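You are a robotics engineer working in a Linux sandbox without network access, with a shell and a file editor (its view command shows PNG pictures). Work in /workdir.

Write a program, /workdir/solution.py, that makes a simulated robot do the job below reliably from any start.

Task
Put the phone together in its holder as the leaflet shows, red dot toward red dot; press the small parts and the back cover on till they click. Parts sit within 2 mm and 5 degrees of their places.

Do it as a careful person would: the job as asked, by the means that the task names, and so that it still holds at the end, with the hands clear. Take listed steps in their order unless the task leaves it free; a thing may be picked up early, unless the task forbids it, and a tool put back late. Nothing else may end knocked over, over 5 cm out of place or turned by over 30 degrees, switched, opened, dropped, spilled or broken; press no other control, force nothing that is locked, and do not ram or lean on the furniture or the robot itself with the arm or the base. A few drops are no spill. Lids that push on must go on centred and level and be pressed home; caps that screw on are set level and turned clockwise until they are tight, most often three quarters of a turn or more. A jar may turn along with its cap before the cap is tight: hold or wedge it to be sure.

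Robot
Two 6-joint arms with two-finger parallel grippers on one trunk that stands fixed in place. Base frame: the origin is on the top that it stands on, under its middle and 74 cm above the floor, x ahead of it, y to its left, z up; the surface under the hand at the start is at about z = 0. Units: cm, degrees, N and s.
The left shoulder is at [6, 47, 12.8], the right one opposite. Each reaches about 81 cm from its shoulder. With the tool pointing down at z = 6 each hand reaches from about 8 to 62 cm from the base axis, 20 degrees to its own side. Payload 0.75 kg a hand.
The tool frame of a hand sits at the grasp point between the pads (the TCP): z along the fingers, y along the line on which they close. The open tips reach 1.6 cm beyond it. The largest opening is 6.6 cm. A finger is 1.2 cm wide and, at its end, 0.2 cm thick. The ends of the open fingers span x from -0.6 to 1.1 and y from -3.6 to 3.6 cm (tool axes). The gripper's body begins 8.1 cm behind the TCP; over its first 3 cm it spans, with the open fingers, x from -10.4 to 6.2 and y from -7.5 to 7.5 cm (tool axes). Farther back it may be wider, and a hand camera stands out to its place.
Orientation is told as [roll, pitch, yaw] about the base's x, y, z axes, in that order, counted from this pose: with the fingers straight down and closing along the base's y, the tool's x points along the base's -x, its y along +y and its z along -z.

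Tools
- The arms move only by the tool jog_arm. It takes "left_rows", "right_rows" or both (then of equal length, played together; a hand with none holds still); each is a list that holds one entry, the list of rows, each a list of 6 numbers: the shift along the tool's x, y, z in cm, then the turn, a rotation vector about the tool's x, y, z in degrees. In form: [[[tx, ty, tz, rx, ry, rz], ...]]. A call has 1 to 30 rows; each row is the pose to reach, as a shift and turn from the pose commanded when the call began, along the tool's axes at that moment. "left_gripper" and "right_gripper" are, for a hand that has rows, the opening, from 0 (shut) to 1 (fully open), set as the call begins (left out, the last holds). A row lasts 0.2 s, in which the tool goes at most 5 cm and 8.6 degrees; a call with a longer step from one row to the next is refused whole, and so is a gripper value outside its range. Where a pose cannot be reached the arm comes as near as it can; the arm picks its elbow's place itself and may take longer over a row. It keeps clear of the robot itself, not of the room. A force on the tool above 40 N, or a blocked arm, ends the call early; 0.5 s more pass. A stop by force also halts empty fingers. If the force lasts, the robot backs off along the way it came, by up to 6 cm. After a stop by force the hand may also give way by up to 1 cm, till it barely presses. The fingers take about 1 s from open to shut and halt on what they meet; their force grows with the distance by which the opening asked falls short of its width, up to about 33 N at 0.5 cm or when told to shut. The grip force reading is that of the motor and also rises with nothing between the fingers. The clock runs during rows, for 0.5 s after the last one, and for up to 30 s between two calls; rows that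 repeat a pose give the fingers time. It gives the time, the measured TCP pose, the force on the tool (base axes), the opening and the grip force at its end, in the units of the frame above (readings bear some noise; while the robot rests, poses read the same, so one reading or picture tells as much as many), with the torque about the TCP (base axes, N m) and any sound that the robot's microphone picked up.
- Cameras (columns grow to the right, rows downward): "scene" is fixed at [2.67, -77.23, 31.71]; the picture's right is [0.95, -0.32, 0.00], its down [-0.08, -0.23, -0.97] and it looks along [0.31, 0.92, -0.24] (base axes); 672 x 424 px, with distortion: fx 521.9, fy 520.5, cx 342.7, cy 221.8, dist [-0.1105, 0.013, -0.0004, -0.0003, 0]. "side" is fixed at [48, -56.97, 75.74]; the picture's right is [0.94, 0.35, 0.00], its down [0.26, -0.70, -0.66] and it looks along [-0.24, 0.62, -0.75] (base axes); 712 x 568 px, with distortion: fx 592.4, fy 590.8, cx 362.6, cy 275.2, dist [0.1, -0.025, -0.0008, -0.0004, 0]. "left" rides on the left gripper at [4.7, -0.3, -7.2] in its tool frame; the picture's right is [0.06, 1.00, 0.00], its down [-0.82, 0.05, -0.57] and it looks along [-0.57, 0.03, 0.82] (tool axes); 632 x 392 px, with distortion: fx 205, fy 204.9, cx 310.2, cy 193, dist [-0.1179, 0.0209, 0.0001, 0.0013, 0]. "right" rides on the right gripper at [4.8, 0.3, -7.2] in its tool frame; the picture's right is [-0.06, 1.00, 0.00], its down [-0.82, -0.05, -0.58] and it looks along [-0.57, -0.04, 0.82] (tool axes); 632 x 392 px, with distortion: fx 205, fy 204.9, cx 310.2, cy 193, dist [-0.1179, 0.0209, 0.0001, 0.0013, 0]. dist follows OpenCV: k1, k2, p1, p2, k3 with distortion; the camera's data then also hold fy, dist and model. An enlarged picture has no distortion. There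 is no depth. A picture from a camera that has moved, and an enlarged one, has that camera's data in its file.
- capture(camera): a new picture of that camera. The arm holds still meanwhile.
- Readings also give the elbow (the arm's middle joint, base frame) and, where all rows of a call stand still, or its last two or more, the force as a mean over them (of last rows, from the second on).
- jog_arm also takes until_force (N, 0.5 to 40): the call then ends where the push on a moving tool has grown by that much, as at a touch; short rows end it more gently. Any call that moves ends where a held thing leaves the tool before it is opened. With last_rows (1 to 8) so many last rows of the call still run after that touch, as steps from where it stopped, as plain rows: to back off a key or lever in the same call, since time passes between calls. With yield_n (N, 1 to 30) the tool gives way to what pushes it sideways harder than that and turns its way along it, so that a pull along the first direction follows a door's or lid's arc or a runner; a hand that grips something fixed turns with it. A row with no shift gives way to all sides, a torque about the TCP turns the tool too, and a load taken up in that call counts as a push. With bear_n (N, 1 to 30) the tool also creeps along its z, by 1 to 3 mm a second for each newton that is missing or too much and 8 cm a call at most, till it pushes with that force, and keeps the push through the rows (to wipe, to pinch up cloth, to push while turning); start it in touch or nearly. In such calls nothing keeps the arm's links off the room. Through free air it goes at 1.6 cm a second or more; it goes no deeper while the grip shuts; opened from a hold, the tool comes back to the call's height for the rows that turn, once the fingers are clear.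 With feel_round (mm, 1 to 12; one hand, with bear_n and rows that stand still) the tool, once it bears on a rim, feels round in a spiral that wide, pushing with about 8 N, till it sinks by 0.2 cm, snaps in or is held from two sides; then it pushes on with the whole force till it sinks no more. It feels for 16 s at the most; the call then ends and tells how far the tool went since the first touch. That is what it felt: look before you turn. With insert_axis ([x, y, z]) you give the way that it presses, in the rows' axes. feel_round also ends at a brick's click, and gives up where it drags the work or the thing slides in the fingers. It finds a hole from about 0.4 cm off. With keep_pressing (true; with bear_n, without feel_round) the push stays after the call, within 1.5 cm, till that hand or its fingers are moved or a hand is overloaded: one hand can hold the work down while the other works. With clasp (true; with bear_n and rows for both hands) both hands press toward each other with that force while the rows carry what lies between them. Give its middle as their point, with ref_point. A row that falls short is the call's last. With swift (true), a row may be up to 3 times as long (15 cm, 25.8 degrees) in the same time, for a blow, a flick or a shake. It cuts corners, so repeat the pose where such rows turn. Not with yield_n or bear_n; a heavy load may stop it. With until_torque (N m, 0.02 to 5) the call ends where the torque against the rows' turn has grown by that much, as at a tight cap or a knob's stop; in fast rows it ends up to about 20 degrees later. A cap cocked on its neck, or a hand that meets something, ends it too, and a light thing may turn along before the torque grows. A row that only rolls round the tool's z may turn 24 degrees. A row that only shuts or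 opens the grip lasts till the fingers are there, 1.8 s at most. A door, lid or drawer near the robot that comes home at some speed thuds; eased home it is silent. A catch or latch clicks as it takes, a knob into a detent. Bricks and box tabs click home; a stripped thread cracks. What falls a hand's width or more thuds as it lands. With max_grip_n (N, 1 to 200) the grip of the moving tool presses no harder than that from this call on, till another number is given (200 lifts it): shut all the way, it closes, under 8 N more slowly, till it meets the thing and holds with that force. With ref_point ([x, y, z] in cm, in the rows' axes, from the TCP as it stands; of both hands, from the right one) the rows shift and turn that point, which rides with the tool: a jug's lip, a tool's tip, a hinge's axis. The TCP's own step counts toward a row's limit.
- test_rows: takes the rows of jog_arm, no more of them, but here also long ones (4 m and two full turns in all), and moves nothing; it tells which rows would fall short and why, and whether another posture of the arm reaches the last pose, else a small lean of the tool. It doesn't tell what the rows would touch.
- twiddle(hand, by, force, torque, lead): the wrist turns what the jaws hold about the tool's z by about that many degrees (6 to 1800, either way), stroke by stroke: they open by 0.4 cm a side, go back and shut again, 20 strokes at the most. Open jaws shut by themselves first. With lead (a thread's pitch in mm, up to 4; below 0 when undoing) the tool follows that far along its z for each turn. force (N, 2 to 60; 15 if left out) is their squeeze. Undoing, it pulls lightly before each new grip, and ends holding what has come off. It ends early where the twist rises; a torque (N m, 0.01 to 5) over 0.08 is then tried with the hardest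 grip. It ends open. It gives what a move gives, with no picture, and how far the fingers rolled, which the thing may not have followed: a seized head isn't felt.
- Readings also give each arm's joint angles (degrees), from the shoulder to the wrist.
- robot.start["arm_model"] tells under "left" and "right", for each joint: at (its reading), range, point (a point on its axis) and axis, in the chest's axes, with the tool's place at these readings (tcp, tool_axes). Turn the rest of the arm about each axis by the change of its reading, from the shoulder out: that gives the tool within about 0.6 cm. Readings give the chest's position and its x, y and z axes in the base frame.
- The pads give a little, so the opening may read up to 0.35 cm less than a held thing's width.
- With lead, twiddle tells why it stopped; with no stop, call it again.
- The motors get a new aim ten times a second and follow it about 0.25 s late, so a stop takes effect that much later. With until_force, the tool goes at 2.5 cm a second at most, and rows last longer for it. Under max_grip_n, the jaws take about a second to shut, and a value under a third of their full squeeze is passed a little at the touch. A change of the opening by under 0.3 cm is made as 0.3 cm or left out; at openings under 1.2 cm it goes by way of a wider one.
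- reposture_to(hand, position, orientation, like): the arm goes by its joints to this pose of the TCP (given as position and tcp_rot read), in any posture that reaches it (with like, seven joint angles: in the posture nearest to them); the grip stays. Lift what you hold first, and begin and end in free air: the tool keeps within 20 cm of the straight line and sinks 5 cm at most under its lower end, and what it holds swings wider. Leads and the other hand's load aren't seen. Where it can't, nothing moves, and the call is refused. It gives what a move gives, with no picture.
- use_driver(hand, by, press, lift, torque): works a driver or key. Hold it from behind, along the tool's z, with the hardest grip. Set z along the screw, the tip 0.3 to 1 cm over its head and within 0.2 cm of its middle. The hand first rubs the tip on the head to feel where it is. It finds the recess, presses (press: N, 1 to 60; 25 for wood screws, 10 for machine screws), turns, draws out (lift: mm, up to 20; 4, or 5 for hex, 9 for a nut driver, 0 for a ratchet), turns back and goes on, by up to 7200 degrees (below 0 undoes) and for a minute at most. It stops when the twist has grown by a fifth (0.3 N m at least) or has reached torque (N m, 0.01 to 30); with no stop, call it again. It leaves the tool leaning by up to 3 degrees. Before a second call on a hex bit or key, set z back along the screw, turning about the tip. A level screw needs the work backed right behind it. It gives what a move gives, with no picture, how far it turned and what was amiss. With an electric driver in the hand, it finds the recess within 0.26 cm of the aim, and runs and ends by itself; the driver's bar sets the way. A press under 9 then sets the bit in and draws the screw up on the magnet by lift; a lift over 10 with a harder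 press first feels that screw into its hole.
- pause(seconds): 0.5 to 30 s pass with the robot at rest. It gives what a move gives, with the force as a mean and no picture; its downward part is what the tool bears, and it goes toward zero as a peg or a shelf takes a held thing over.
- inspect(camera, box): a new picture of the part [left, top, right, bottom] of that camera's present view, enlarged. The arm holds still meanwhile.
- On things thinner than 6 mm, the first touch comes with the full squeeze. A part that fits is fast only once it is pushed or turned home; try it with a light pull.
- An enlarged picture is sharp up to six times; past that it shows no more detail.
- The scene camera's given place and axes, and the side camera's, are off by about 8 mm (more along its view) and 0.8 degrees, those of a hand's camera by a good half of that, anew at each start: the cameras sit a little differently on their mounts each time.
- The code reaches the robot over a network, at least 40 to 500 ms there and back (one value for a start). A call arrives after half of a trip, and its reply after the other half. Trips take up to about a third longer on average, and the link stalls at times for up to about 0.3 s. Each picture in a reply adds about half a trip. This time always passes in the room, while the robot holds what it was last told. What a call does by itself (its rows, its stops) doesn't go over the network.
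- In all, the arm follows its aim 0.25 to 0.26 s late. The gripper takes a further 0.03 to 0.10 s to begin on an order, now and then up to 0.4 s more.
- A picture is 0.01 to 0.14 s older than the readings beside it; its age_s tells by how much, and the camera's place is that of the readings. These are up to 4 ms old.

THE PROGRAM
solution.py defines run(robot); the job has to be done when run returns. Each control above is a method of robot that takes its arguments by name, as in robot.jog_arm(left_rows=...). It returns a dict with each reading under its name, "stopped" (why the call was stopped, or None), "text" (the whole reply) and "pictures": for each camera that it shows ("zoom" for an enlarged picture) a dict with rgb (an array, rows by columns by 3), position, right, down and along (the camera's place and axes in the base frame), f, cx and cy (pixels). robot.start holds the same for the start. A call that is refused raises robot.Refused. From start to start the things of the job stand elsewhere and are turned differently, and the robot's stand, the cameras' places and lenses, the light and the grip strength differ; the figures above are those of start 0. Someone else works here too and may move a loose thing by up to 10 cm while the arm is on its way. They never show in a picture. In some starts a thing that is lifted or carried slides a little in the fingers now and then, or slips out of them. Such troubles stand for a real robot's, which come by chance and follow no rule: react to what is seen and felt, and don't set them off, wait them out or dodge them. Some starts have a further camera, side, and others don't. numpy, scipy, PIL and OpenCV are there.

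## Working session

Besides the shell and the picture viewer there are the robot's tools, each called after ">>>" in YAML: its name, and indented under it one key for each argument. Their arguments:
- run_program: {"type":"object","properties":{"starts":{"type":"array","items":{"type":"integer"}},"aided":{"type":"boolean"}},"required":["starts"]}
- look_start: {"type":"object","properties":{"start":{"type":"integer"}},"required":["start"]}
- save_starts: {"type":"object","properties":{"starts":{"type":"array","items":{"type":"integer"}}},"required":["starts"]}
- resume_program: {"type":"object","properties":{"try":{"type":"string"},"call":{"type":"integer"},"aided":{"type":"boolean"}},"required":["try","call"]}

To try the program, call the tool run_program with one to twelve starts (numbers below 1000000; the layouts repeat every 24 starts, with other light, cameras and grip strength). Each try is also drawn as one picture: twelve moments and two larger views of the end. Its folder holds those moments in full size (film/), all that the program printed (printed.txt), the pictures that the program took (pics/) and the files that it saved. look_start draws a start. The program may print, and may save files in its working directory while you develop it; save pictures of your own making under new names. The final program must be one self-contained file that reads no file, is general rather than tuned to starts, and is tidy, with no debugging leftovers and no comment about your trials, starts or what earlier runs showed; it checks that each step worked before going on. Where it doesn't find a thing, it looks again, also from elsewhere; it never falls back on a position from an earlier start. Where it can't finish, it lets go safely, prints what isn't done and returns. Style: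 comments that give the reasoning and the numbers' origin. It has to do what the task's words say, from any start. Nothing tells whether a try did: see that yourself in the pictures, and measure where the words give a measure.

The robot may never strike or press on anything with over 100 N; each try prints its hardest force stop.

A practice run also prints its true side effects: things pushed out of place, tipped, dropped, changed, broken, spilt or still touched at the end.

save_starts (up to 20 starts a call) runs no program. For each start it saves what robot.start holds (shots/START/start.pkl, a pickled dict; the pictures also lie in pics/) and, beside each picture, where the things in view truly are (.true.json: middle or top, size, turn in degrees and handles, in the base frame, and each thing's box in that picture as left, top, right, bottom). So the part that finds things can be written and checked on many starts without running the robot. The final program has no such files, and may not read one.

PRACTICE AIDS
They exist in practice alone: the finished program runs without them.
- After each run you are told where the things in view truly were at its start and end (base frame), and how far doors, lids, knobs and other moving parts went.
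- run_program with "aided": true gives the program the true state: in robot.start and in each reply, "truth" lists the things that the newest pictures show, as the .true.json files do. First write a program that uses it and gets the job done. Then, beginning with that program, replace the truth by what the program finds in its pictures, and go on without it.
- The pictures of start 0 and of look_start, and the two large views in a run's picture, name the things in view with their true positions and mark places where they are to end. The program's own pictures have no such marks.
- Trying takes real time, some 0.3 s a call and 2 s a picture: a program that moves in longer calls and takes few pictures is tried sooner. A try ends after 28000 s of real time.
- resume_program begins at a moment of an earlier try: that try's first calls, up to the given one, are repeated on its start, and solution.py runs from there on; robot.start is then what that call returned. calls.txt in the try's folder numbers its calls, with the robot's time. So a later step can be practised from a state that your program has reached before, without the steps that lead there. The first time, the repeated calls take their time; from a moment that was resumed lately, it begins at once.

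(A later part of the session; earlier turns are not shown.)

>>> run_program:
  starts: [140,141,142,144,146,130,126,149]

```text
start 140: the program ran to its end; ended at 697 s after 569 calls; force stops 0; side effects: none; picture: runs/128_start140/film.png
truly, at the start (base frame, cm): phone frame middle [20.5, 24.5, 1.8], turned -96.0 degrees; main board middle [31.2, 29.9, 1.5], turned -96.0 degrees; charging board middle [38.2, -16.2, 1.6], turned -100.0 degrees; phone battery middle [24.7, -33.5, 1.6], turned -100.0 degrees; large camera middle [30.3, 22.3, 1.6], turned -96.0 degrees; small camera middle [29.7, 16.8, 1.6], turned -96.0 degrees; loudspeaker middle [34.9, -21.1, 1.6], turned -100.0 degrees; vibration motor middle [39.6, -21.9, 1.6], turned -100.0 degrees; board shield middle [37.7, -32.4, 1.4], turned -100.0 degrees; connector strip middle [33.0, -31.5, 1.3], turned -100.0 degrees; back cover middle [27.2, -19.9, 1.5], turned -100.0 degrees; blue parts board middle [31.7, -26.0, 0.7], turned -100.0 degrees; blue parts board middle [25.7, 23.9, 0.7], turned -96.0 degrees; leaflet middle [59.0, -3.3, 13.3], turned -89.0 degrees
truly, at the end (base frame, cm): phone frame middle [20.5, 24.5, 1.8], turned -96.0 degrees; main board middle [31.2, 29.9, 1.5], turned -96.0 degrees; charging board middle [38.6, -16.1, 1.6], turned -99.0 degrees; phone battery middle [25.5, -33.7, 1.6], turned -99.0 degrees; large camera middle [30.3, 22.3, 1.6], turned -96.0 degrees; small camera middle [29.7, 16.8, 1.6], turned -96.0 degrees; loudspeaker middle [35.5, -21.1, 1.6], turned -99.0 degrees; vibration motor middle [40.2, -21.8, 1.6], turned -99.0 degrees; board shield middle [38.5, -32.3, 1.4], turned -99.0 degrees; connector strip middle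 [33.9, -31.2, 1.3], turned -96.0 degrees; back cover middle [27.7, -20.1, 1.5], turned -99.0 degrees; blue parts board middle [32.5, -26.1, 0.7], turned -99.0 degrees; blue parts board middle [25.7, 23.9, 0.7], turned -96.0 degrees; leaflet middle [59.0, -3.3, 13.3], turned -89.0 degrees

start 141: the program ran to its end; ended at 598 s after 625 calls; force stops 0; side effects: none; picture: runs/128_start141/film.png
truly, at the start (base frame, cm): phone frame middle [25.1, 20.3, 1.8], turned -67.0 degrees; main board middle [31.8, 30.3, 1.5], turned -67.0 degrees; charging board middle [34.0, -20.1, 1.6], turned -96.0 degrees; phone battery middle [21.8, -38.2, 1.6], turned -96.0 degrees; large camera middle [34.7, 23.3, 1.6], turned -67.0 degrees; small camera middle [36.9, 18.1, 1.6], turned -67.0 degrees; loudspeaker middle [31.1, -25.2, 1.6], turned -96.0 degrees; vibration motor middle [35.8, -25.7, 1.6], turned -96.0 degrees; board shield middle [34.7, -36.2, 1.4], turned -96.0 degrees; connector strip middle [29.9, -35.7, 1.3], turned -96.0 degrees; back cover middle [23.3, -24.5, 1.5], turned -96.0 degrees; blue parts board middle [29.9, 22.4, 0.7], turned -67.0 degrees; blue parts board middle [28.3, -30.3, 0.7], turned -96.0 degrees; leaflet middle [60.9, -9.6, 13.3], turned -89.0 degrees
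truly, at the end (base frame, cm): phone frame middle [25.1, 20.3, 1.8], turned -67.0 degrees; main board middle [31.8, 30.3, 1.5], turned -67.0 degrees; charging board middle [34.9, -20.1, 1.6], turned -95.0 degrees; phone battery middle [23.0, -38.5, 1.6], turned -95.0 degrees; large camera middle [34.7, 23.3, 1.6], turned -67.0 degrees; small camera middle [36.9, 18.1, 1.6], turned -67.0 degrees; loudspeaker middle [32.1, -25.3, 1.6], turned -95.0 degrees; vibration motor middle [36.8, -25.7, 1.6], turned -95.0 degrees; board shield middle [35.9, -36.3, 1.4], turned -95.0 degrees; connector strip middle [31.1, -35.7, 1.3], turned -89.0 degrees; back cover middle [24.2, -24.8, 1.5], turned -95.0 degrees; blue parts board middle [29.4, -30.5, 0.7], turned -95.0 degrees; blue parts board middle [29.9, 22.4, 0.7], turned -67.0 degrees; leaflet middle [60.9, -9.6, 13.3], turned -89.0 degrees

start 142: the program ran to its end; ended at 579 s after 511 calls; force stops 0; side effects: none; picture: runs/128_start142/film.png
truly, at the start (base frame, cm): phone frame middle [28.8, 31.9, 1.8], turned -88.0 degrees; main board middle [38.5, 38.9, 1.5], turned -88.0 degrees; charging board middle [25.9, -8.0, 1.6], turned -78.0 degrees; phone battery middle [20.0, -29.1, 1.6], turned -78.0 degrees; large camera middle [38.9, 31.4, 1.6], turned -88.0 degrees; small camera middle [39.1, 25.8, 1.6], turned -88.0 degrees; loudspeaker middle [24.7, -13.7, 1.6], turned -78.0 degrees; vibration motor middle [29.4, -12.7, 1.6], turned -78.0 degrees; board shield middle [31.6, -23.1, 1.4], turned -78.0 degrees; connector strip middle [26.9, -24.1, 1.3], turned -78.0 degrees; back cover middle [17.1, -15.6, 1.5], turned -78.0 degrees; blue parts board middle [23.7, -19.5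, 0.7], turned -78.0 degrees; leaflet middle [60.2, -4.1, 13.3], turned -90.0 degrees; blue parts board middle [34.0, 32.1, 0.7], turned -88.0 degrees
truly, at the end (base frame, cm): phone frame middle [28.8, 31.9, 1.8], turned -88.0 degrees; main board middle [38.5, 38.9, 1.5], turned -88.0 degrees; charging board middle [26.2, -7.8, 1.6], turned -77.0 degrees; phone battery middle [20.6, -29.0, 1.6], turned -77.0 degrees; large camera middle [38.9, 31.4, 1.6], turned -88.0 degrees; small camera middle [39.1, 25.8, 1.6], turned -88.0 degrees; loudspeaker middle [25.1, -13.6, 1.6], turned -77.0 degrees; vibration motor middle [29.8, -12.5, 1.6], turned -77.0 degrees; board shield middle [32.1, -22.9, 1.4], turned -77.0 degrees; connector strip middle [27.5, -23.8, 1.3], turned -75.0 degrees; back cover middle [17.5, -15.5, 1.5], turned -77.0 degrees; blue parts board middle [34.0, 32.1, 0.7], turned -88.0 degrees; blue parts board middle [24.2, -19.3, 0.7], turned -77.0 degrees; leaflet middle [60.2, -4.1, 13.3], turned -90.0 degrees

start 144: the program ran to its end; ended at 482 s after 496 calls; force stops 0; side effects: none; picture: runs/128_start144/film.png
truly, at the start (base frame, cm): phone frame middle [28.1, 29.3, 1.8], turned -79.0 degrees; main board middle [36.6, 37.7, 1.5], turned -79.0 degrees; charging board middle [33.8, -10.2, 1.6], turned -84.0 degrees; phone battery middle [25.6, -30.5, 1.6], turned -84.0 degrees; large camera middle [38.1, 30.3, 1.6], turned -79.0 degrees; small camera middle [39.1, 24.8, 1.6], turned -79.0 degrees; loudspeaker middle [32.0, -15.8, 1.6], turned -84.0 degrees; vibration motor middle [36.8, -15.3, 1.6], turned -84.0 degrees; board shield middle [37.8, -25.9, 1.4], turned -84.0 degrees; connector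 strip middle [33.0, -26.3, 1.3], turned -84.0 degrees; back cover middle [24.2, -16.8, 1.5], turned -84.0 degrees; blue parts board middle [30.3, -21.4, 0.7], turned -84.0 degrees; blue parts board middle [33.2, 30.4, 0.7], turned -79.0 degrees; leaflet middle [62.0, 4.0, 13.3], turned -87.0 degrees
truly, at the end (base frame, cm): phone frame middle [28.1, 29.3, 1.8], turned -79.0 degrees; main board middle [36.6, 37.7, 1.5], turned -79.0 degrees; charging board middle [34.0, -10.1, 1.6], turned -84.0 degrees; phone battery middle [26.0, -30.5, 1.6], turned -84.0 degrees; large camera middle [38.1, 30.3, 1.6], turned -79.0 degrees; small camera middle [39.1, 24.8, 1.6], turned -79.0 degrees; loudspeaker middle [32.2, -15.7, 1.6], turned -84.0 degrees; vibration motor middle [37.0, -15.2, 1.6], turned -84.0 degrees; board shield middle [38.1, -25.7, 1.4], turned -84.0 degrees; connector strip middle [33.8, -26.2, 1.0], turned -84.0 degrees; back cover middle [24.5, -16.8, 1.5], turned -84.0 degrees; blue parts board middle [33.2, 30.4, 0.7], turned -79.0 degrees; blue parts board middle [30.6, -21.4, 0.7], turned -84.0 degrees; leaflet middle [62.0, 4.0, 13.3], turned -87.0 degrees

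start 146: the program ran to its end; ended at 681 s after 536 calls; force stops 0; side effects: none; picture: runs/128_start146/film.png
truly, at the start (base frame, cm): phone frame middle [26.2, 28.5, 1.8], turned -114.0 degrees; main board middle [38.0, 30.5, 1.5], turned -114.0 degrees; charging board middle [33.2, -15.9, 1.6], turned -115.0 degrees; phone battery middle [15.8, -29.3, 1.6], turned -115.0 degrees; large camera middle [35.0, 23.6, 1.6], turned -114.0 degrees; small camera middle [32.7, 18.4, 1.6], turned -114.0 degrees; loudspeaker middle [28.8, -19.8, 1.6], turned -115.0 degrees; vibration motor middle [33.1, -21.9, 1.6], turned -115.0 degrees; board shield middle [28.7, -31.5, 1.4], turned -115.0 degrees; connector strip middle [24.3, -29.5, 1.3], turned -115.0 degrees; back cover middle [21.6, -16.8, 1.5], turned -115.0 degrees; blue parts board middle [24.5, -23.8, 0.7], turned -115.0 degrees; leaflet middle [58.3, 12.4, 13.3], turned -95.0 degrees; blue parts board middle [31.0, 26.4, 0.7], turned -114.0 degrees
truly, at the end (base frame, cm): phone frame middle [26.2, 28.5, 1.8], turned -114.0 degrees; main board middle [38.0, 30.5, 1.5], turned -114.0 degrees; charging board middle [33.2, -15.8, 1.6], turned -114.0 degrees; phone battery middle [16.0, -29.4, 1.6], turned -114.0 degrees; large camera middle [35.0, 23.6, 1.6], turned -114.0 degrees; small camera middle [32.7, 18.4, 1.6], turned -114.0 degrees; loudspeaker middle [28.9, -19.8, 1.6], turned -114.0 degrees; vibration motor middle [33.2, -21.7, 1.6], turned -114.0 degrees; board shield middle [28.9, -31.4, 1.4], turned -114.0 degrees; connector strip middle [24.5, -29.3, 1.3], turned -106.0 degrees; back cover middle [21.6, -16.8, 1.5], turned -114.0 degrees; blue parts board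 middle [31.0, 26.4, 0.7], turned -114.0 degrees; blue parts board middle [24.7, -23.9, 0.7], turned -114.0 degrees; leaflet middle [58.3, 12.4, 13.3], turned -95.0 degrees

start 130: the program ran to its end; ended at 560 s after 520 calls; force stops 0; side effects: none; picture: runs/128_start130/film.png
truly, at the start (base frame, cm): phone frame middle [20.4, 29.7, 1.8], turned -72.0 degrees; main board middle [27.8, 39.1, 1.5], turned -72.0 degrees; charging board middle [22.3, -11.3, 1.6], turned -91.0 degrees; phone battery middle [11.7, -30.5, 1.6], turned -91.0 degrees; large camera middle [30.2, 31.9, 1.6], turned -72.0 degrees; small camera middle [32.0, 26.5, 1.6], turned -72.0 degrees; loudspeaker middle [19.8, -16.6, 1.6], turned -91.0 degrees; vibration motor middle [24.6, -16.7, 1.6], turned -91.0 degrees; board shield middle [24.3, -27.3, 1.4], turned -91.0 degrees; connector strip middle [19.5, -27.2, 1.3], turned -91.0 degrees; back cover middle [12.0, -16.7, 1.5], turned -91.0 degrees; leaflet middle [44.4, -5.1, 13.3], turned -92.0 degrees; blue parts board middle [17.4, -22.0, 0.7], turned -91.0 degrees; blue parts board middle [25.3, 31.3, 0.7], turned -72.0 degrees
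truly, at the end (base frame, cm): phone frame middle [20.4, 29.7, 1.8], turned -72.0 degrees; main board middle [27.8, 39.1, 1.5], turned -72.0 degrees; charging board middle [22.7, -11.1, 1.6], turned -90.0 degrees; phone battery middle [12.5, -30.5, 1.6], turned -90.0 degrees; large camera middle [30.2, 31.9, 1.6], turned -72.0 degrees; small camera middle [32.0, 26.5, 1.6], turned -72.0 degrees; loudspeaker middle [20.3, -16.5, 1.6], turned -90.0 degrees; vibration motor middle [25.1, -16.5, 1.6], turned -90.0 degrees; board shield middle [25.1, -27.1, 1.4], turned -90.0 degrees; connector strip middle [20.4, -26.7, 1.3], turned -91.0 degrees; back cover middle [12.5, -16.7, 1.5], turned -90.0 degrees; blue parts board middle [25.3, 31.3, 0.7], turned -72.0 degrees; blue parts board middle [18.1, -21.9, 0.7], turned -90.0 degrees; leaflet middle [44.4, -5.1, 13.3], turned -92.0 degrees

start 126: the program ran to its end; ended at 600 s after 639 calls; force stops 0; side effects: none; picture: runs/128_start126/film.png
truly, at the start (base frame, cm): phone frame middle [26.7, 29.3, 1.8], turned -103.0 degrees; main board middle [37.9, 33.5, 1.5], turned -103.0 degrees; charging board middle [27.6, -16.0, 1.6], turned -61.0 degrees; phone battery middle [28.0, -37.9, 1.6], turned -61.0 degrees; large camera middle [36.2, 26.1, 1.6], turned -103.0 degrees; small camera middle [35.0, 20.6, 1.6], turned -103.0 degrees; loudspeaker middle [28.1, -21.9, 1.6], turned -61.0 degrees; vibration motor middle [32.3, -19.6, 1.6], turned -61.0 degrees; board shield middle [37.4, -28.9, 1.4], turned -61.0 degrees; connector strip middle [33.2, -31.2, 1.3], turned -61.0 degrees; back cover middle [21.4, -25.8, 1.5], turned -61.0 degrees; leaflet middle [55.7, 4.7, 13.3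], turned -89.0 degrees; blue parts board middle [28.8, -27.7, 0.7], turned -61.0 degrees; blue parts board middle [31.8, 28.1, 0.7], turned -103.0 degrees
truly, at the end (base frame, cm): phone frame middle [26.7, 29.3, 1.8], turned -103.0 degrees; main board middle [37.9, 33.5, 1.5], turned -103.0 degrees; charging board middle [27.9, -15.8, 1.6], turned -61.0 degrees; phone battery middle [28.5, -37.7, 1.6], turned -61.0 degrees; large camera middle [36.2, 26.1, 1.6], turned -103.0 degrees; small camera middle [35.0, 20.6, 1.6], turned -103.0 degrees; loudspeaker middle [28.5, -21.7, 1.6], turned -61.0 degrees; vibration motor middle [32.7, -19.3, 1.6], turned -61.0 degrees; board shield middle [37.9, -28.6, 1.4], turned -61.0 degrees; connector strip middle [33.7, -30.9, 1.3], turned -62.0 degrees; back cover middle [21.7, -25.7, 1.5], turned -61.0 degrees; blue parts board middle [31.8, 28.1, 0.7], turned -103.0 degrees; blue parts board middle [29.2, -27.5, 0.7], turned -61.0 degrees; leaflet middle [55.7, 4.7, 13.3], turned -89.0 degrees

start 149: the program ran to its end; ended at 503 s after 504 calls; force stops 0; side effects: none; picture: runs/128_start149/film.png
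truly, at the start (base frame, cm): phone frame middle [22.7, 25.7, 1.8], turned -90.0 degrees; main board middle [32.6, 32.3, 1.5], turned -90.0 degrees; charging board middle [24.7, -13.7, 1.6], turned -108.0 degrees; phone battery middle [8.9, -28.9, 1.6], turned -108.0 degrees; large camera middle [32.7, 24.7, 1.6], turned -90.0 degrees; small camera middle [32.7, 19.1, 1.6], turned -90.0 degrees; loudspeaker middle [20.7, -18.0, 1.6], turned -108.0 degrees; vibration motor middle [25.3, -19.5, 1.6], turned -108.0 degrees; board shield middle [22.0, -29.6, 1.4], turned -108.0 degrees; connector strip middle [17.4, -28.1, 1.3], turned -108.0 degrees; back cover middle [13.3, -15.8, 1.5], turned -108.0 degrees; leaflet middle [52.9, -9.7, 13.3], turned -83.0 degrees; blue parts board middle [16.9, -22.5, 0.7], turned -108.0 degrees; blue parts board middle [27.9, 25.7, 0.7], turned -90.0 degrees
truly, at the end (base frame, cm): phone frame middle [22.7, 25.7, 1.8], turned -90.0 degrees; main board middle [32.6, 32.3, 1.5], turned -90.0 degrees; charging board middle [24.4, -13.6, 1.6], turned -109.0 degrees; phone battery middle [8.5, -28.6, 1.6], turned -109.0 degrees; large camera middle [32.7, 24.7, 1.6], turned -90.0 degrees; small camera middle [32.7, 19.1, 1.6], turned -90.0 degrees; loudspeaker middle [20.3, -17.9, 1.6], turned -109.0 degrees; vibration motor middle [24.8, -19.5, 1.6], turned -109.0 degrees; board shield middle [21.4, -29.4, 1.4], turned -109.0 degrees; connector strip middle [17.0, -27.5, 1.3], turned -107.0 degrees; back cover middle [12.9, -15.6, 1.5], turned -109.0 degrees; blue parts board middle [27.9, 25.7, 0.7], turned -90.0 degrees; leaflet middle [52.9, -9.7, 13.3], turned -83.0 degrees; blue parts board middle [16.5, -22.3, 0.7],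 turned -109.0 degrees
```

```bash
cd /workdir; cp dev/good_127.py solution.py; grep -h RES runs/128_start*/log.txt | head -100; ls runs | tail -12
```

```text
[637 594s] RES 25 0.90/8 0.96/8 0.96/4 0.96/7 0.92/8 0.90/9 0.94/9 0.96/6
[637 594s] RES 0 0.96/8 0.96/8 0.96/6 0.96/7 0.92/5 0.96/8 0.94/8 0.92/6
[637 594s] RES 35 0.96/8 0.96/8 0.96/7 0.92/5 0.90/7 0.92/8 0.92/7 0.94/8
[518 554s] RES 25 0.92/12 0.96/7 0.94/9 0.92/14 0.92/16 0.90/16 0.90/17 0.94/9
[518 554s] RES 0 0.94/10 0.92/14 0.92/14 0.92/9 0.92/16 0.94/9 0.92/15 0.94/8
[518 554s] RES 35 0.94/9 0.92/15 0.94/9 0.92/8 0.90/16 0.90/12 0.72/27 0.92/14
[567 690s] RES 25 0.88/20 0.95/8 0.92/13 0.92/13 0.92/16 0.95/10 0.95/8 0.95/7
[567 690s] RES 0 0.92/16 0.95/8 0.88/14 0.95/8 0.92/8 0.88/12 0.92/7 0.95/8
[567 690s] RES 35 0.95/7 0.92/13 0.92/12 0.92/14 0.92/15 0.92/18 0.95/8 0.92/12
[623 592s] RES 25 0.95/8 0.94/5 0.95/8 0.95/7 0.95/5 0.95/7 0.94/9 0.92/7
[623 592s] RES 0 0.92/6 0.92/8 0.95/8 0.95/6 0.95/7 0.95/7 0.95/6 0.95/7
[623 592s] RES 35 0.71/26 0.95/8 0.95/6 0.95/6 0.92/19 0.92/18 0.95/8 0.94/7
[509 573s] RES 25 0.92/15 0.92/14 0.88/14 0.90/12 0.94/12 0.87/10 0.92/15 0.94/8
[509 573s] RES 0 0.91/16 0.91/9 0.95/7 0.91/9 0.92/15 0.91/18 0.92/16 0.92/8
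[509 573s] RES 35 0.92/16 0.92/15 0.95/8 0.96/7 0.92/13 0.91/10 0.95/7 0.95/7
[494 476s] RES 25 0.93/6 0.96/7 0.90/8 0.93/9 0.96/7 0.96/8 0.96/8 0.96/6
[494 476s] RES 0 0.96/6 0.96/8 0.90/9 0.93/7 0.96/7 0.93/8 0.96/8 0.74/23
[494 476s] RES 35 0.96/7 0.93/6 0.93/8 0.93/9 0.96/8 0.96/8 0.90/7
[494 476s] RES END the connector strip is not in its place on the board
[534 675s] RES 25 0.92/13 0.92/16 0.96/7 0.92/14 0.92/16 0.92/11 0.96/7 0.92/8
[534 675s] RES 0 0.92/16 0.92/16 0.92/14 0.96/7 0.92/6 0.92/8 0.89/13 0.96/7
[534 675s] RES 35 0.92/16 0.92/8 0.92/9 0.92/7 0.89/14 0.92/16 0.92/11 0.73/24
[502 498s] RES 25 0.92/14 0.95/9 0.92/7 0.95/9 0.92/14 0.95/9 0.92/7 0.92/13
[502 498s] RES 0 0.92/16 0.95/10 0.88/10 0.95/8 0.92/16 0.95/8 0.95/7 0.92/15
[502 498s] RES 35 0.92/16 0.95/8 0.92/10 0.95/8 0.95/7 0.95/8 0.95/6 0.95/7
127_start147
127_start148
127_start149
127_start150
128_start126
128_start130
128_start140
128_start141
128_start142
128_start144
128_start146
128_start149
```

```bash
cd /workdir; cat dev/r5.py; wc -l dev/good_127.py
```

```text
class Done(Exception): pass
def run(robot):
    job=begin(robot); job.prepare(); step=STEPS[9]; arm=job.arms['right']; part=job.things[step.name]
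    job.things['frame'].put(job.holder,pose(*STEPS[0].place)); seat=job.place_of(step); job.things['frame'].put(job.things['left'],pose(*STEPS[0].slot,PEDESTAL),LYING)
    job.place_of=lambda s: seat
    hand_on=Job.hand_on; shut=Arm.shut; res={}; V=[25,0,35]
    def myshut(self,N=15):
        shut(self,N)
        if N==7: raise Done()
    Arm.shut=myshut
    try:
      for i in range(24):
        v=V[i%3]
        Job.hand_on=lambda j,a,s,spot,t,b=0,least=0: hand_on(j,a,s,spot,t,b,v)
        try: job.pick(arm,step,False,0)
        except Done: pass
        op=arm.reading('opening'); res.setdefault(v,[]).append('%.2f/%.0f'%(op,arm.reading('gripper_force')))
        arm.open(op+.8); job.rise(arm)
    except Trouble as t: res['END']=[str(t)]
    for v in res: note('RES',v,*res[v])
    job.finish()
1424 dev/good_127.py
```

```bash
cd /workdir; cmp dev/good_127.py solution.py && sed -n 1,480p solution.py
```

```text
"""Puts the phone together in its holder, part by part in the leaflet's order.

The arms' readings are off by millimetres and degrees, and the pockets leave half a millimetre. So
all places come from the hand cameras: outlines of the holder, the boards and the parts are fitted
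to enlarged pictures, which gives the hand's true pose and that of the part in its fingers.

Each part is picked from its board, let go just over its place and looked at again. One that hangs
on an edge is drawn in, one with a catch is pressed till that is heard, and one that is not where
it should be is searched for and picked up anew.
"""

import copy
import re
from dataclasses import dataclass

import cv2
import numpy as np
from scipy.spatial.transform import Rotation

inv = np.linalg.inv


# ---------------------------------------------------------------- poses (4 x 4, cm, degrees)

def pose(x=0.0, y=0.0, z=0.0, yaw=0.0):
    """A level pose."""
    return twist([x, y, z, 0, 0, yaw])


def twist(v):
    """The pose of a shift (cm) and a rotation vector (degrees)."""
    T = np.eye(4)
    T[:3, :3] = cv2.Rodrigues(np.radians(np.asarray(v[3:], float)))[0]
    T[:3, 3] = v[:3]
    return T


def untwist(T):
    return np.r_[T[:3, 3], Rotation.from_matrix(T[:3, :3]).as_rotvec(degrees=True)]


def frame_of(position, axes):
    """A pose from a place and three axes, which the readings give rounded."""
    T = np.eye(4)
    T[:3, :3] = Rotation.from_matrix(np.array(axes, float).T).as_matrix()
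    T[:3, 3] = position
    return T


def apply(T, points):
    return np.asarray(points, float) @ T[:3, :3].T + T[:3, 3]


def yaw_of(T):
    return np.degrees(np.arctan2(T[1, 0], T[0, 0]))


def tilt_of(T):
    return np.degrees(np.arccos(min(1.0, abs(T[2, 2]))))


def wrap(angle, period=360):
    return (angle + period / 2) % period - period / 2


# A hand with its fingers straight down and closing along y.
DOWN = np.diag([-1.0, 1.0, -1.0, 1.0])


# ---------------------------------------------------------------- edge models

# How the inside of an outline differs from its outside, as a direction in RGB. Only the sign along
# this direction is used, so the light's brightness and colour do not matter. ANY takes every step.
BLUE = np.array([-1.0, 0.0, 1.0]) / np.sqrt(2)
LIGHT = np.ones(3) / np.sqrt(3)
RED = np.array([2.0, -1.0, -1.0]) / np.sqrt(6)
GREEN = np.array([-1.0, 2.0, -1.0]) / np.sqrt(6)
WARM, DARK, ANY = -BLUE, -LIGHT, np.zeros(3)
GRAIN = 6.0  # grey levels: smaller steps are the camera's noise


def spread_over(length, step):
    count = int(np.ceil(length / step - 0.05))
    return (np.arange(count) + 0.5) / max(count, 1)


class Outline:
    """A rectangle with round corners (a circle where they meet), as points on its edge.

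    z is one height, or two for an upright side: the height of the edge that shows on the sides
    that face the camera, and on the others. That is (foot, top) for a block, (top, foot) for a pit.
    """

    def __init__(self, x, y, length, width, radius, z, contrast, step=0.1, corners=True):
        a, b = length / 2 - radius, width / 2 - radius
        spots, normals = [], []
        for k, (cx, cy, run) in enumerate([(a, b, b), (-a, b, a), (-a, -b, b), (a, -b, a)]):
            n = np.array([np.cos(k * np.pi / 2), np.sin(k * np.pi / 2)])
            for s in spread_over(2 * run, step):
                spots.append([cx, cy] + radius * n + 2 * run * s * np.array([n[1], -n[0]]))
                normals.append(n)
            for s in spread_over(radius * np.pi / 2 if corners else 0, step):
                n = np.array([np.cos((k + s) * np.pi / 2), np.sin((k + s) * np.pi / 2)])
                spots.append([cx, cy] + radius * n)
                normals.append(n)
        spots, count = np.array(spots) + [x, y], len(spots)
        self.near, self.far = (np.c_[spots, np.full(count, height)] for height in np.resize(z, 2))
        self.along = np.cross([0, 0, 1.0], np.c_[normals, np.zeros(count)])
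        self.contrast = np.tile(contrast, (count, 1))


class Edge:
    """A straight edge that, seen from above, has the thing on its left."""

    def __init__(self, start, end, contrast, step=0.1):
        run = np.subtract(end, start)
        self.near = self.far = start + np.outer(spread_over(np.linalg.norm(run), step), run)
        self.along = np.tile(run / np.linalg.norm(run), (len(self.far), 1))
        self.contrast = np.tile(contrast, (len(self.far), 1))


class Shape:
    """A rigid thing: its outlines, and boxes (x, y, length, width, foot, top) that hide others."""

    def __init__(self, outlines, boxes=()):
        self.near, self.far, self.along, self.contrast = (
            np.vstack([getattr(outline, name) for outline in outlines])
            for name in ("near", "far", "along", "contrast"))
        self.outward = np.cross(self.along, [0, 0, 1.0])
        self.half, self.top = np.abs(self.far[:, :2]).max(0), self.far[:, 2].max()
        boxes = np.reshape(boxes, (-1, 6))
        self.low = np.c_[boxes[:, :2] - boxes[:, 2:4] / 2, boxes[:, 4]]
        self.high = np.c_[boxes[:, :2] + boxes[:, 2:4] / 2, boxes[:, 5]]

    def hides(self, eye, points, margin):
        """Which points lie behind a box, seen from eye; all in this shape's own frame."""
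        ray = eye - points + 1e-9
        grow = np.outer(margin, [1, 1, 0]) - 0.015  # a box does not hide its own edges
        hidden = np.zeros(len(points), bool)
        for low, high in zip(self.low, self.high):
            t0, t1 = ((low - grow - points) / ray).T, ((high + grow - points) / ray).T
            enter, leave = np.maximum.reduce(np.minimum(t0, t1)), np.minimum.reduce(np.maximum(t0, t1))
            hidden |= (enter < leave) & (leave > 0) & (enter < 1)
        return hidden


class Thing:
    """A thing and where it is, counted from its base: another thing, an arm or the table (None).

    home is where it is expected, play how far it may be from there (3 in cm, 3 in degrees), local
    the newest measurement, and share how much of its outline that measurement found.
    """

    def __init__(self, name, shape, base=None, home=None, play=None):
        self.name, self.shape, self.share = name, shape, 0.0
        self.put(base, home, play)

    def put(self, base, home, play=None):
        self.base, self.home, self.local, self.play = base, home, home, play

    @property
    def pose(self):
        return self.local if self.base is None else self.base.pose @ self.local

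    @property
    def stack(self):
        """The thing and all that carries it, down to a board, the holder or an arm."""
        if isinstance(self.base, Thing):
            return [self, *self.base.stack]
        return [self] if self.base is None else [self, self.base]

    @property
    def site(self):
        return self.stack[-1]

    def corners(self, margin):
        return rectangle(self.pose, *self.shape.half + margin)


def rectangle(T, half_length, half_width):
    return apply(T, [[i * half_length, j * half_width, 0] for i in (1, -1) for j in (1, -1)])


# ---------------------------------------------------------------- pictures

class View:
    """An enlarged picture, which has no distortion, and the pose that its camera is taken to have."""

    def __init__(self, picture, camera):
        self.rgb = np.asarray(picture["rgb"])[..., :3].astype(np.float32)
        self.f, self.centre = picture["f"], np.array([picture["cx"], picture["cy"]])
        self.pose = camera
        self.size = np.array(self.rgb.shape[1::-1])
        self.masked = np.zeros(self.rgb.shape[:2], np.uint8)

    def without(self, things):
        """This view with the outlines of these things masked."""
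        view, cover = copy.copy(self), np.zeros_like(self.masked)
        for thing in things:
            shape = thing.shape
            points = np.vstack([shape.near, shape.far, shape.far * [1, 1, 0]])
            pixels = self.project(apply(thing.pose, points))
            cv2.fillConvexPoly(cover, cv2.convexHull(np.clip(pixels, -9999, 9999).astype(np.int32)), 1)
        view.masked = self.masked | cv2.dilate(cover, np.ones((7, 7), np.uint8))
        return view

    def local(self, points):
        return (points - self.pose[:3, 3]) @ self.pose[:3, :3]

    def project(self, points):
        local = self.local(points)
        return self.centre + self.f * local[..., :2] / np.maximum(local[..., 2:], 0.1)

    def colours(self, pixels):
        pixels = pixels.astype(np.float32)
        return cv2.remap(self.rgb, pixels[..., 0], pixels[..., 1], cv2.INTER_LINEAR,
                         borderMode=cv2.BORDER_REPLICATE)

    def free(self, pixels):
        """Which pixels lie in the picture and not on the fingers."""
        inside = ((pixels > 3) & (pixels < self.size - 4)).all(-1)
        u, v = np.moveaxis(np.where(inside[..., None], pixels, 0).round().astype(int), -1, 0)
        return inside & (self.masked[v, u] == 0)

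    def edges(self, things, others=()):
        """The visible edge points of things: place, direction, contrast and the thing's index."""
        found, eye = [], self.pose[:3, 3]
        for index, thing in enumerate(things):
            shape, T = thing.shape, thing.pose
            facing = ((apply(inv(T), eye) - shape.far) * shape.outward).sum(1) > 0
            points = apply(T, np.where(facing[:, None], shape.near, shape.far))
            found.append((points, shape.along @ T[:3, :3].T, shape.contrast, np.full(len(points), index)))
        points, along, contrast, owner = (np.concatenate(column) for column in zip(*found))
        keep = self.free(self.project(points))
        for index, thing in enumerate([*things, *others]):
            back, margin = inv(thing.pose), 0.03 * (owner[keep] != index)
            keep[keep] = ~thing.shape.hides(apply(back, eye), apply(back, points[keep]), margin)
        return points[keep], along[keep], contrast[keep], owner[keep]

    def across(self, points, along):
        """The pixels of edge points and their outward normals in the picture."""
        pixels = self.project(points)
        step = self.project(points + 0.01 * along) - pixels
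        step /= np.linalg.norm(step, axis=1, keepdims=True) + 1e-12
        return pixels, np.c_[-step[:, 1], step[:, 0]]

    def steps(self, pixels, normals, contrast, reach):
        """Where within reach (pixels) along each normal the colour steps most, and how strongly."""
        if not len(pixels):
            return np.zeros(0), np.zeros(0)
        offsets = np.arange(-reach.max() - 2.5, reach.max() + 2.6, 0.5)
        line = pixels[:, None] + offsets[:, None] * normals[:, None]
        side = np.c_[normals[:, 1], -normals[:, 0]][:, None]
        profile = sum(self.colours(line + s * side) for s in (-1.2, 0, 1.2)) / 3
        fall = (profile[:, :-4] + profile[:, 1:-3] - profile[:, 3:-1] - profile[:, 4:]) / 2
        strength = np.where(contrast.any(1)[:, None], np.einsum("nkc,nc->nk", fall, contrast),
                            np.linalg.norm(fall, axis=2))
        offsets, middle, reach = offsets[3:-3], strength[:, 1:-1], reach[:, None]
        peak = (middle >= strength[:, :-2]) & (middle > strength[:, 2:]) & (np.abs(offsets) < reach + 1)
        worth = np.where(peak & self.free(line[:, 3:-3]), np.sqrt(np.maximum(middle, 0)), 0)
        best = (worth * np.exp(-0.5 * (offsets / reach) ** 2)).argmax(1)
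        row = np.arange(len(best))
        left, mid, right = (strength[row, best + i] for i in range(3))
        fine = 0.25 * (left - right) / np.minimum(left - 2 * mid + right, -1e-6)
        return offsets[best] + np.clip(fine, -0.5, 0.5), worth[row, best] ** 2

    def match(self, things, others, reach):
        """For each visible edge point: its place and owner, how far the picture's edge lies off it
        (cm, within reach), that edge's strength, how a shift of the point counts, and a pixel's size."""
        points, along, contrast, owner = self.edges(things, others)
        pixels, normals = self.across(points, along)
        local = self.local(points)
        pixel = np.maximum(local[:, 2], 2) / self.f
        offset, strength = self.steps(pixels, normals, contrast, np.clip(reach / pixel, 2, 40))
        pull = np.c_[normals, -(normals * local[:, :2]).sum(1) / local[:, 2]] @ self.pose[:3, :3].T
        return points, owner, offset * pixel, strength, pull, pixel


def fit(views, things, loose, reaches, others=()):
    """Moves the loose things so that the outlines of things fall on the edges in the views.

    loose gives for each thing that may move its play and the frame, in its own, that this play
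    counts in. others only hide. reaches holds the search widths in cm, coarse to fine. Returns
    the share of the visible edge points that were found in the end.
    """
    prior = np.diag(1 / np.square(np.concatenate([play for play, _ in loose.values()])))
    carries = np.array([[base in thing.stack for thing in things] for base in loose])
    for reach in reaches:
        matches = [view.match(things, others, reach) for view in views]
        points, owner, offset, strength, pull, pixel = (np.concatenate(column) for column in zip(*matches))
        slopes, so_far = [], []
        for carried, (thing, (_, pivot)) in zip(carries, loose.items()):
            T = thing.pose @ pivot
            turn = np.radians(np.cross(points - T[:3, 3], pull))
            slopes.append(np.c_[pull @ T[:3, :3], turn @ T[:3, :3]] * carried[owner, None])
            so_far.append(untwist(inv(thing.home @ pivot) @ thing.local @ pivot))
        J, so_far = np.hstack(slopes), np.concatenate(so_far)
        # An edge is good to a third of a pixel and the outlines to 0.1 mm. Some 16 neighbouring
        # points share such an error, so together they count for one.
        scatter = np.hypot(pixel / 3, 0.01)
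        trust = np.clip((strength - GRAIN) / (3 * GRAIN), 0, 1) / (16 * scatter ** 2 + (reach / 4) ** 2)
        change = np.zeros(len(prior))
        for width in reach * np.geomspace(1.5, 0.35, 5):
            # Points that stay off by more than the narrowing width belong to some other edge.
            off = (offset - J @ change) / np.maximum(width, 3 * scatter)
            weighted = J.T * trust * np.maximum(0, 1 - off ** 2) ** 2
            change = np.linalg.solve(weighted @ J + prior, weighted @ offset - prior @ so_far)
        for move, (thing, (_, pivot)) in zip(change.reshape(-1, 6), loose.items()):
            thing.local = thing.local @ pivot @ twist(move) @ inv(pivot)
    found = (np.abs(offset - J @ change) < 2.5 * scatter) & (strength > GRAIN)
    for index, thing in enumerate(things):
        thing.share = found[owner == index].sum() / max(12, (owner == index).sum())
    return found.sum() / max(12, len(found))


# ---------------------------------------------------------------- the arms

# The hand frame sits midway between the fingertips' ends, z up and y along the closing line. The
# tips reach 1.6 cm beyond the TCP and span the tool's x from -0.6 to 1.1 cm.
TIPS = DOWN @ pose(x=-0.25, z=-1.6)
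FULL_OPENING = 6.6
# From shoulder to wrist the straight arm measures 60.6 cm. Fine work keeps the elbow bent by 35
# degrees, plain moves by 25.
EASY_STRETCH, FULL_STRETCH = 57.8, 59.2
STIFFNESS = np.array([4.4, 4.4, 4.4, 1.5, 1.5, 1.5])  # N m a degree, measured by pressing on the table


def finger(side, opening, length):
    """The silhouette of a fingertip as the hand camera sees it, in the hand frame.

    It runs down the outer edge on the camera's side, round the 1.0 x 0.16 cm end and up the far
    inner edge. The slopes were measured in pictures at several openings.
    """
    corners = np.array([[-0.5 - 0.201 * length, 0.157 + 0.456 * length, length],
                        [-0.5, 0.157, 0], [-0.5, 0, 0], [0.5, 0, 0],
                        [0.5 + 0.346 * length, 0.096 * length, length]])
    return (corners + [0, opening / 2 - 0.009, 0]) * [1, side, 1]


def fingers(opening):
    edges = []
    for side in (1, -1):
        corners = finger(side, opening, 2.0)[::side]
        edges += [Edge(a, b, DARK, 0.08) for a, b in zip(corners, corners[1:])]
    return Shape(edges)


def lowest(hand, opening=0.0):
    """The height of the fingertips' lowest corner."""
    return rectangle(hand, 0.5, opening / 2)[:, 2].min()


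class Chain:
    """An arm's six joints, from the model that the robot gives."""

    JOINTS = [0, 1, 3, 4, 5, 6]  # the third of the seven is fixed

    def __init__(self, model, chest):
        self.at = np.array(model["at"])[self.JOINTS]
        self.points = apply(chest, model["point"])[self.JOINTS]
        axes = np.array(model["axis"])[self.JOINTS] @ chest[:3, :3].T
        self.axes = axes / np.linalg.norm(axes, axis=1, keepdims=True)
        self.hand = chest @ frame_of(model["tcp"], model["tool_axes"]) @ TIPS
        self.shoulder, self.wrist = self.points[1], apply(inv(self.hand), self.points[4])

    def forward(self, joints):
        """The hand's pose, and how it shifts (cm) and turns (degrees) per degree of each joint."""
        T, axes, points = np.eye(4), [], []
        for axis, point, angle in zip(self.axes, self.points, joints - self.at):
            axes.append(T[:3, :3] @ axis)
            points.append(apply(T, point))
            T = T @ pose(*point) @ twist([0, 0, 0, *axis * angle]) @ pose(*-point)
        T = T @ self.hand
        return T, np.c_[np.radians(np.cross(axes, T[:3, 3] - points)), axes].T

    def solve(self, goal, joints):
        for _ in range(30):
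            T, slopes = self.forward(joints)
            miss = np.r_[goal[:3, 3] - T[:3, 3], untwist(goal @ inv(T))[3:]]
            step = np.linalg.lstsq(slopes, miss, rcond=1e-4)[0]
            joints = joints + step * min(1, 20 / (np.abs(step).max() + 1e-9))
            if np.abs(miss).max() < 1e-4:
                break
        return joints


class Trouble(Exception):
    """A step did not work out."""


class Link:
    """The robot's controls; it keeps the newest readings and whether a catch was heard to take."""

    def __init__(self, robot):
        self.robot, self.reading, self.clicked, self.calm = robot, robot.start, False, True

    def call(self, control, **arguments):
        try:
            reply = getattr(self.robot, control)(**arguments)
        except self.robot.Refused as refusal:
            raise Trouble(f"{control} was refused: {refusal}") from None
        if "left_position" in reply:
            self.reading, self.calm = reply, control == "pause"
        # A catch snaps as it takes and pops as it comes undone.
        for sound in re.findall("snap|click|pop", str(reply.get("heard"))):
            self.clicked = sound != "pop"
        return reply

    def rest(self):
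        """Waits for the wrist to stop swinging; a picture brings no readings of its own."""
        if not self.calm:
            self.call("pause", seconds=0.5)


class Arm:
    """An arm with its hand camera. Goals are true poses of the hand frame in the world.

    The readings come from the motors and are off by millimetres and degrees. Each look at known
    things measures that error (shift and turn), which then holds near that pose.
    """

    def __init__(self, link, side):
        start = link.robot.start
        self.link, self.side, self.sign = link, side, 1 if side == "left" else -1
        model = start["arm_model"][side]
        self.chain = Chain(model, pose(*np.subtract(self.reading("position"), model["tcp"])))
        self.lens = start["pictures"][side]
        camera = frame_of(self.lens["position"], [self.lens[k] for k in ("right", "down", "along")])
        self.mount = inv(self.read) @ camera
        self.shift, self.turn, self.errors = np.zeros(3), np.eye(4), {}
        self.command, self.toggle, self.landed, self.bias = self.read, 0, False, np.zeros((2, 3))

    # ---- readings

    def reading(self, name):
        return self.link.reading[f"{self.side}_{name}"]

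    @property
    def read(self):
        T = pose(*self.reading("position"))
        T[:3, :3] = Rotation.from_euler("xyz", self.reading("tcp_rot"), degrees=True).as_matrix()
        return T @ DOWN @ TIPS

    @property
    def pose(self):
        return self.to_true(self.read)

    @property
    def joints(self):
        """The joint angles, refined by the pose, which is given with more digits."""
        joints, read = np.array(self.reading("joint angles"))[Chain.JOINTS], self.read
        T, slopes = self.chain.forward(joints)
        miss = np.r_[read[:3, 3] - T[:3, 3], untwist(read @ inv(T))[3:]]
        # The readings scatter by 0.03 degrees for a joint, 0.01 cm and 0.05 degrees for the pose.
        noise = np.diag(np.square([0.01] * 3 + [0.05] * 3)) / 0.03 ** 2
        return joints + slopes.T @ np.linalg.solve(slopes @ slopes.T + noise, miss)

    def to_true(self, read):
        return pose(*read[:3, 3] + self.shift) @ self.turn @ pose(*-read[:3, 3]) @ read

    def to_read(self, true):
        return pose(*true[:3, 3] - self.shift) @ inv(self.turn) @ pose(*-true[:3, 3]) @ true

    def correct(self, views, site):
        """Takes in that a site appears away from its home in these views: it is the hand that is off."""
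        back, site.local = site.home @ inv(site.local), site.home
        read, true = self.read, back @ self.pose
        self.shift = true[:3, 3] - read[:3, 3]
        self.turn = frame_of([0, 0, 0], read[:3, :3] @ true[:3, :3].T)
        self.errors.setdefault(site.name, []).append((true, self.shift, self.turn))
        for view in views:
            view.pose = back @ view.pose

    def recall(self, site, goal):
        """Takes up the error that was measured nearest to goal; a degree of lean counts as 2 mm."""
        def distance(sample):
            return np.linalg.norm((sample[0] - goal)[:3, 2:], axis=0) @ [11, 1]

        if site.name in self.errors:
            _, self.shift, self.turn = min(self.errors[site.name][::-1], key=distance)
```

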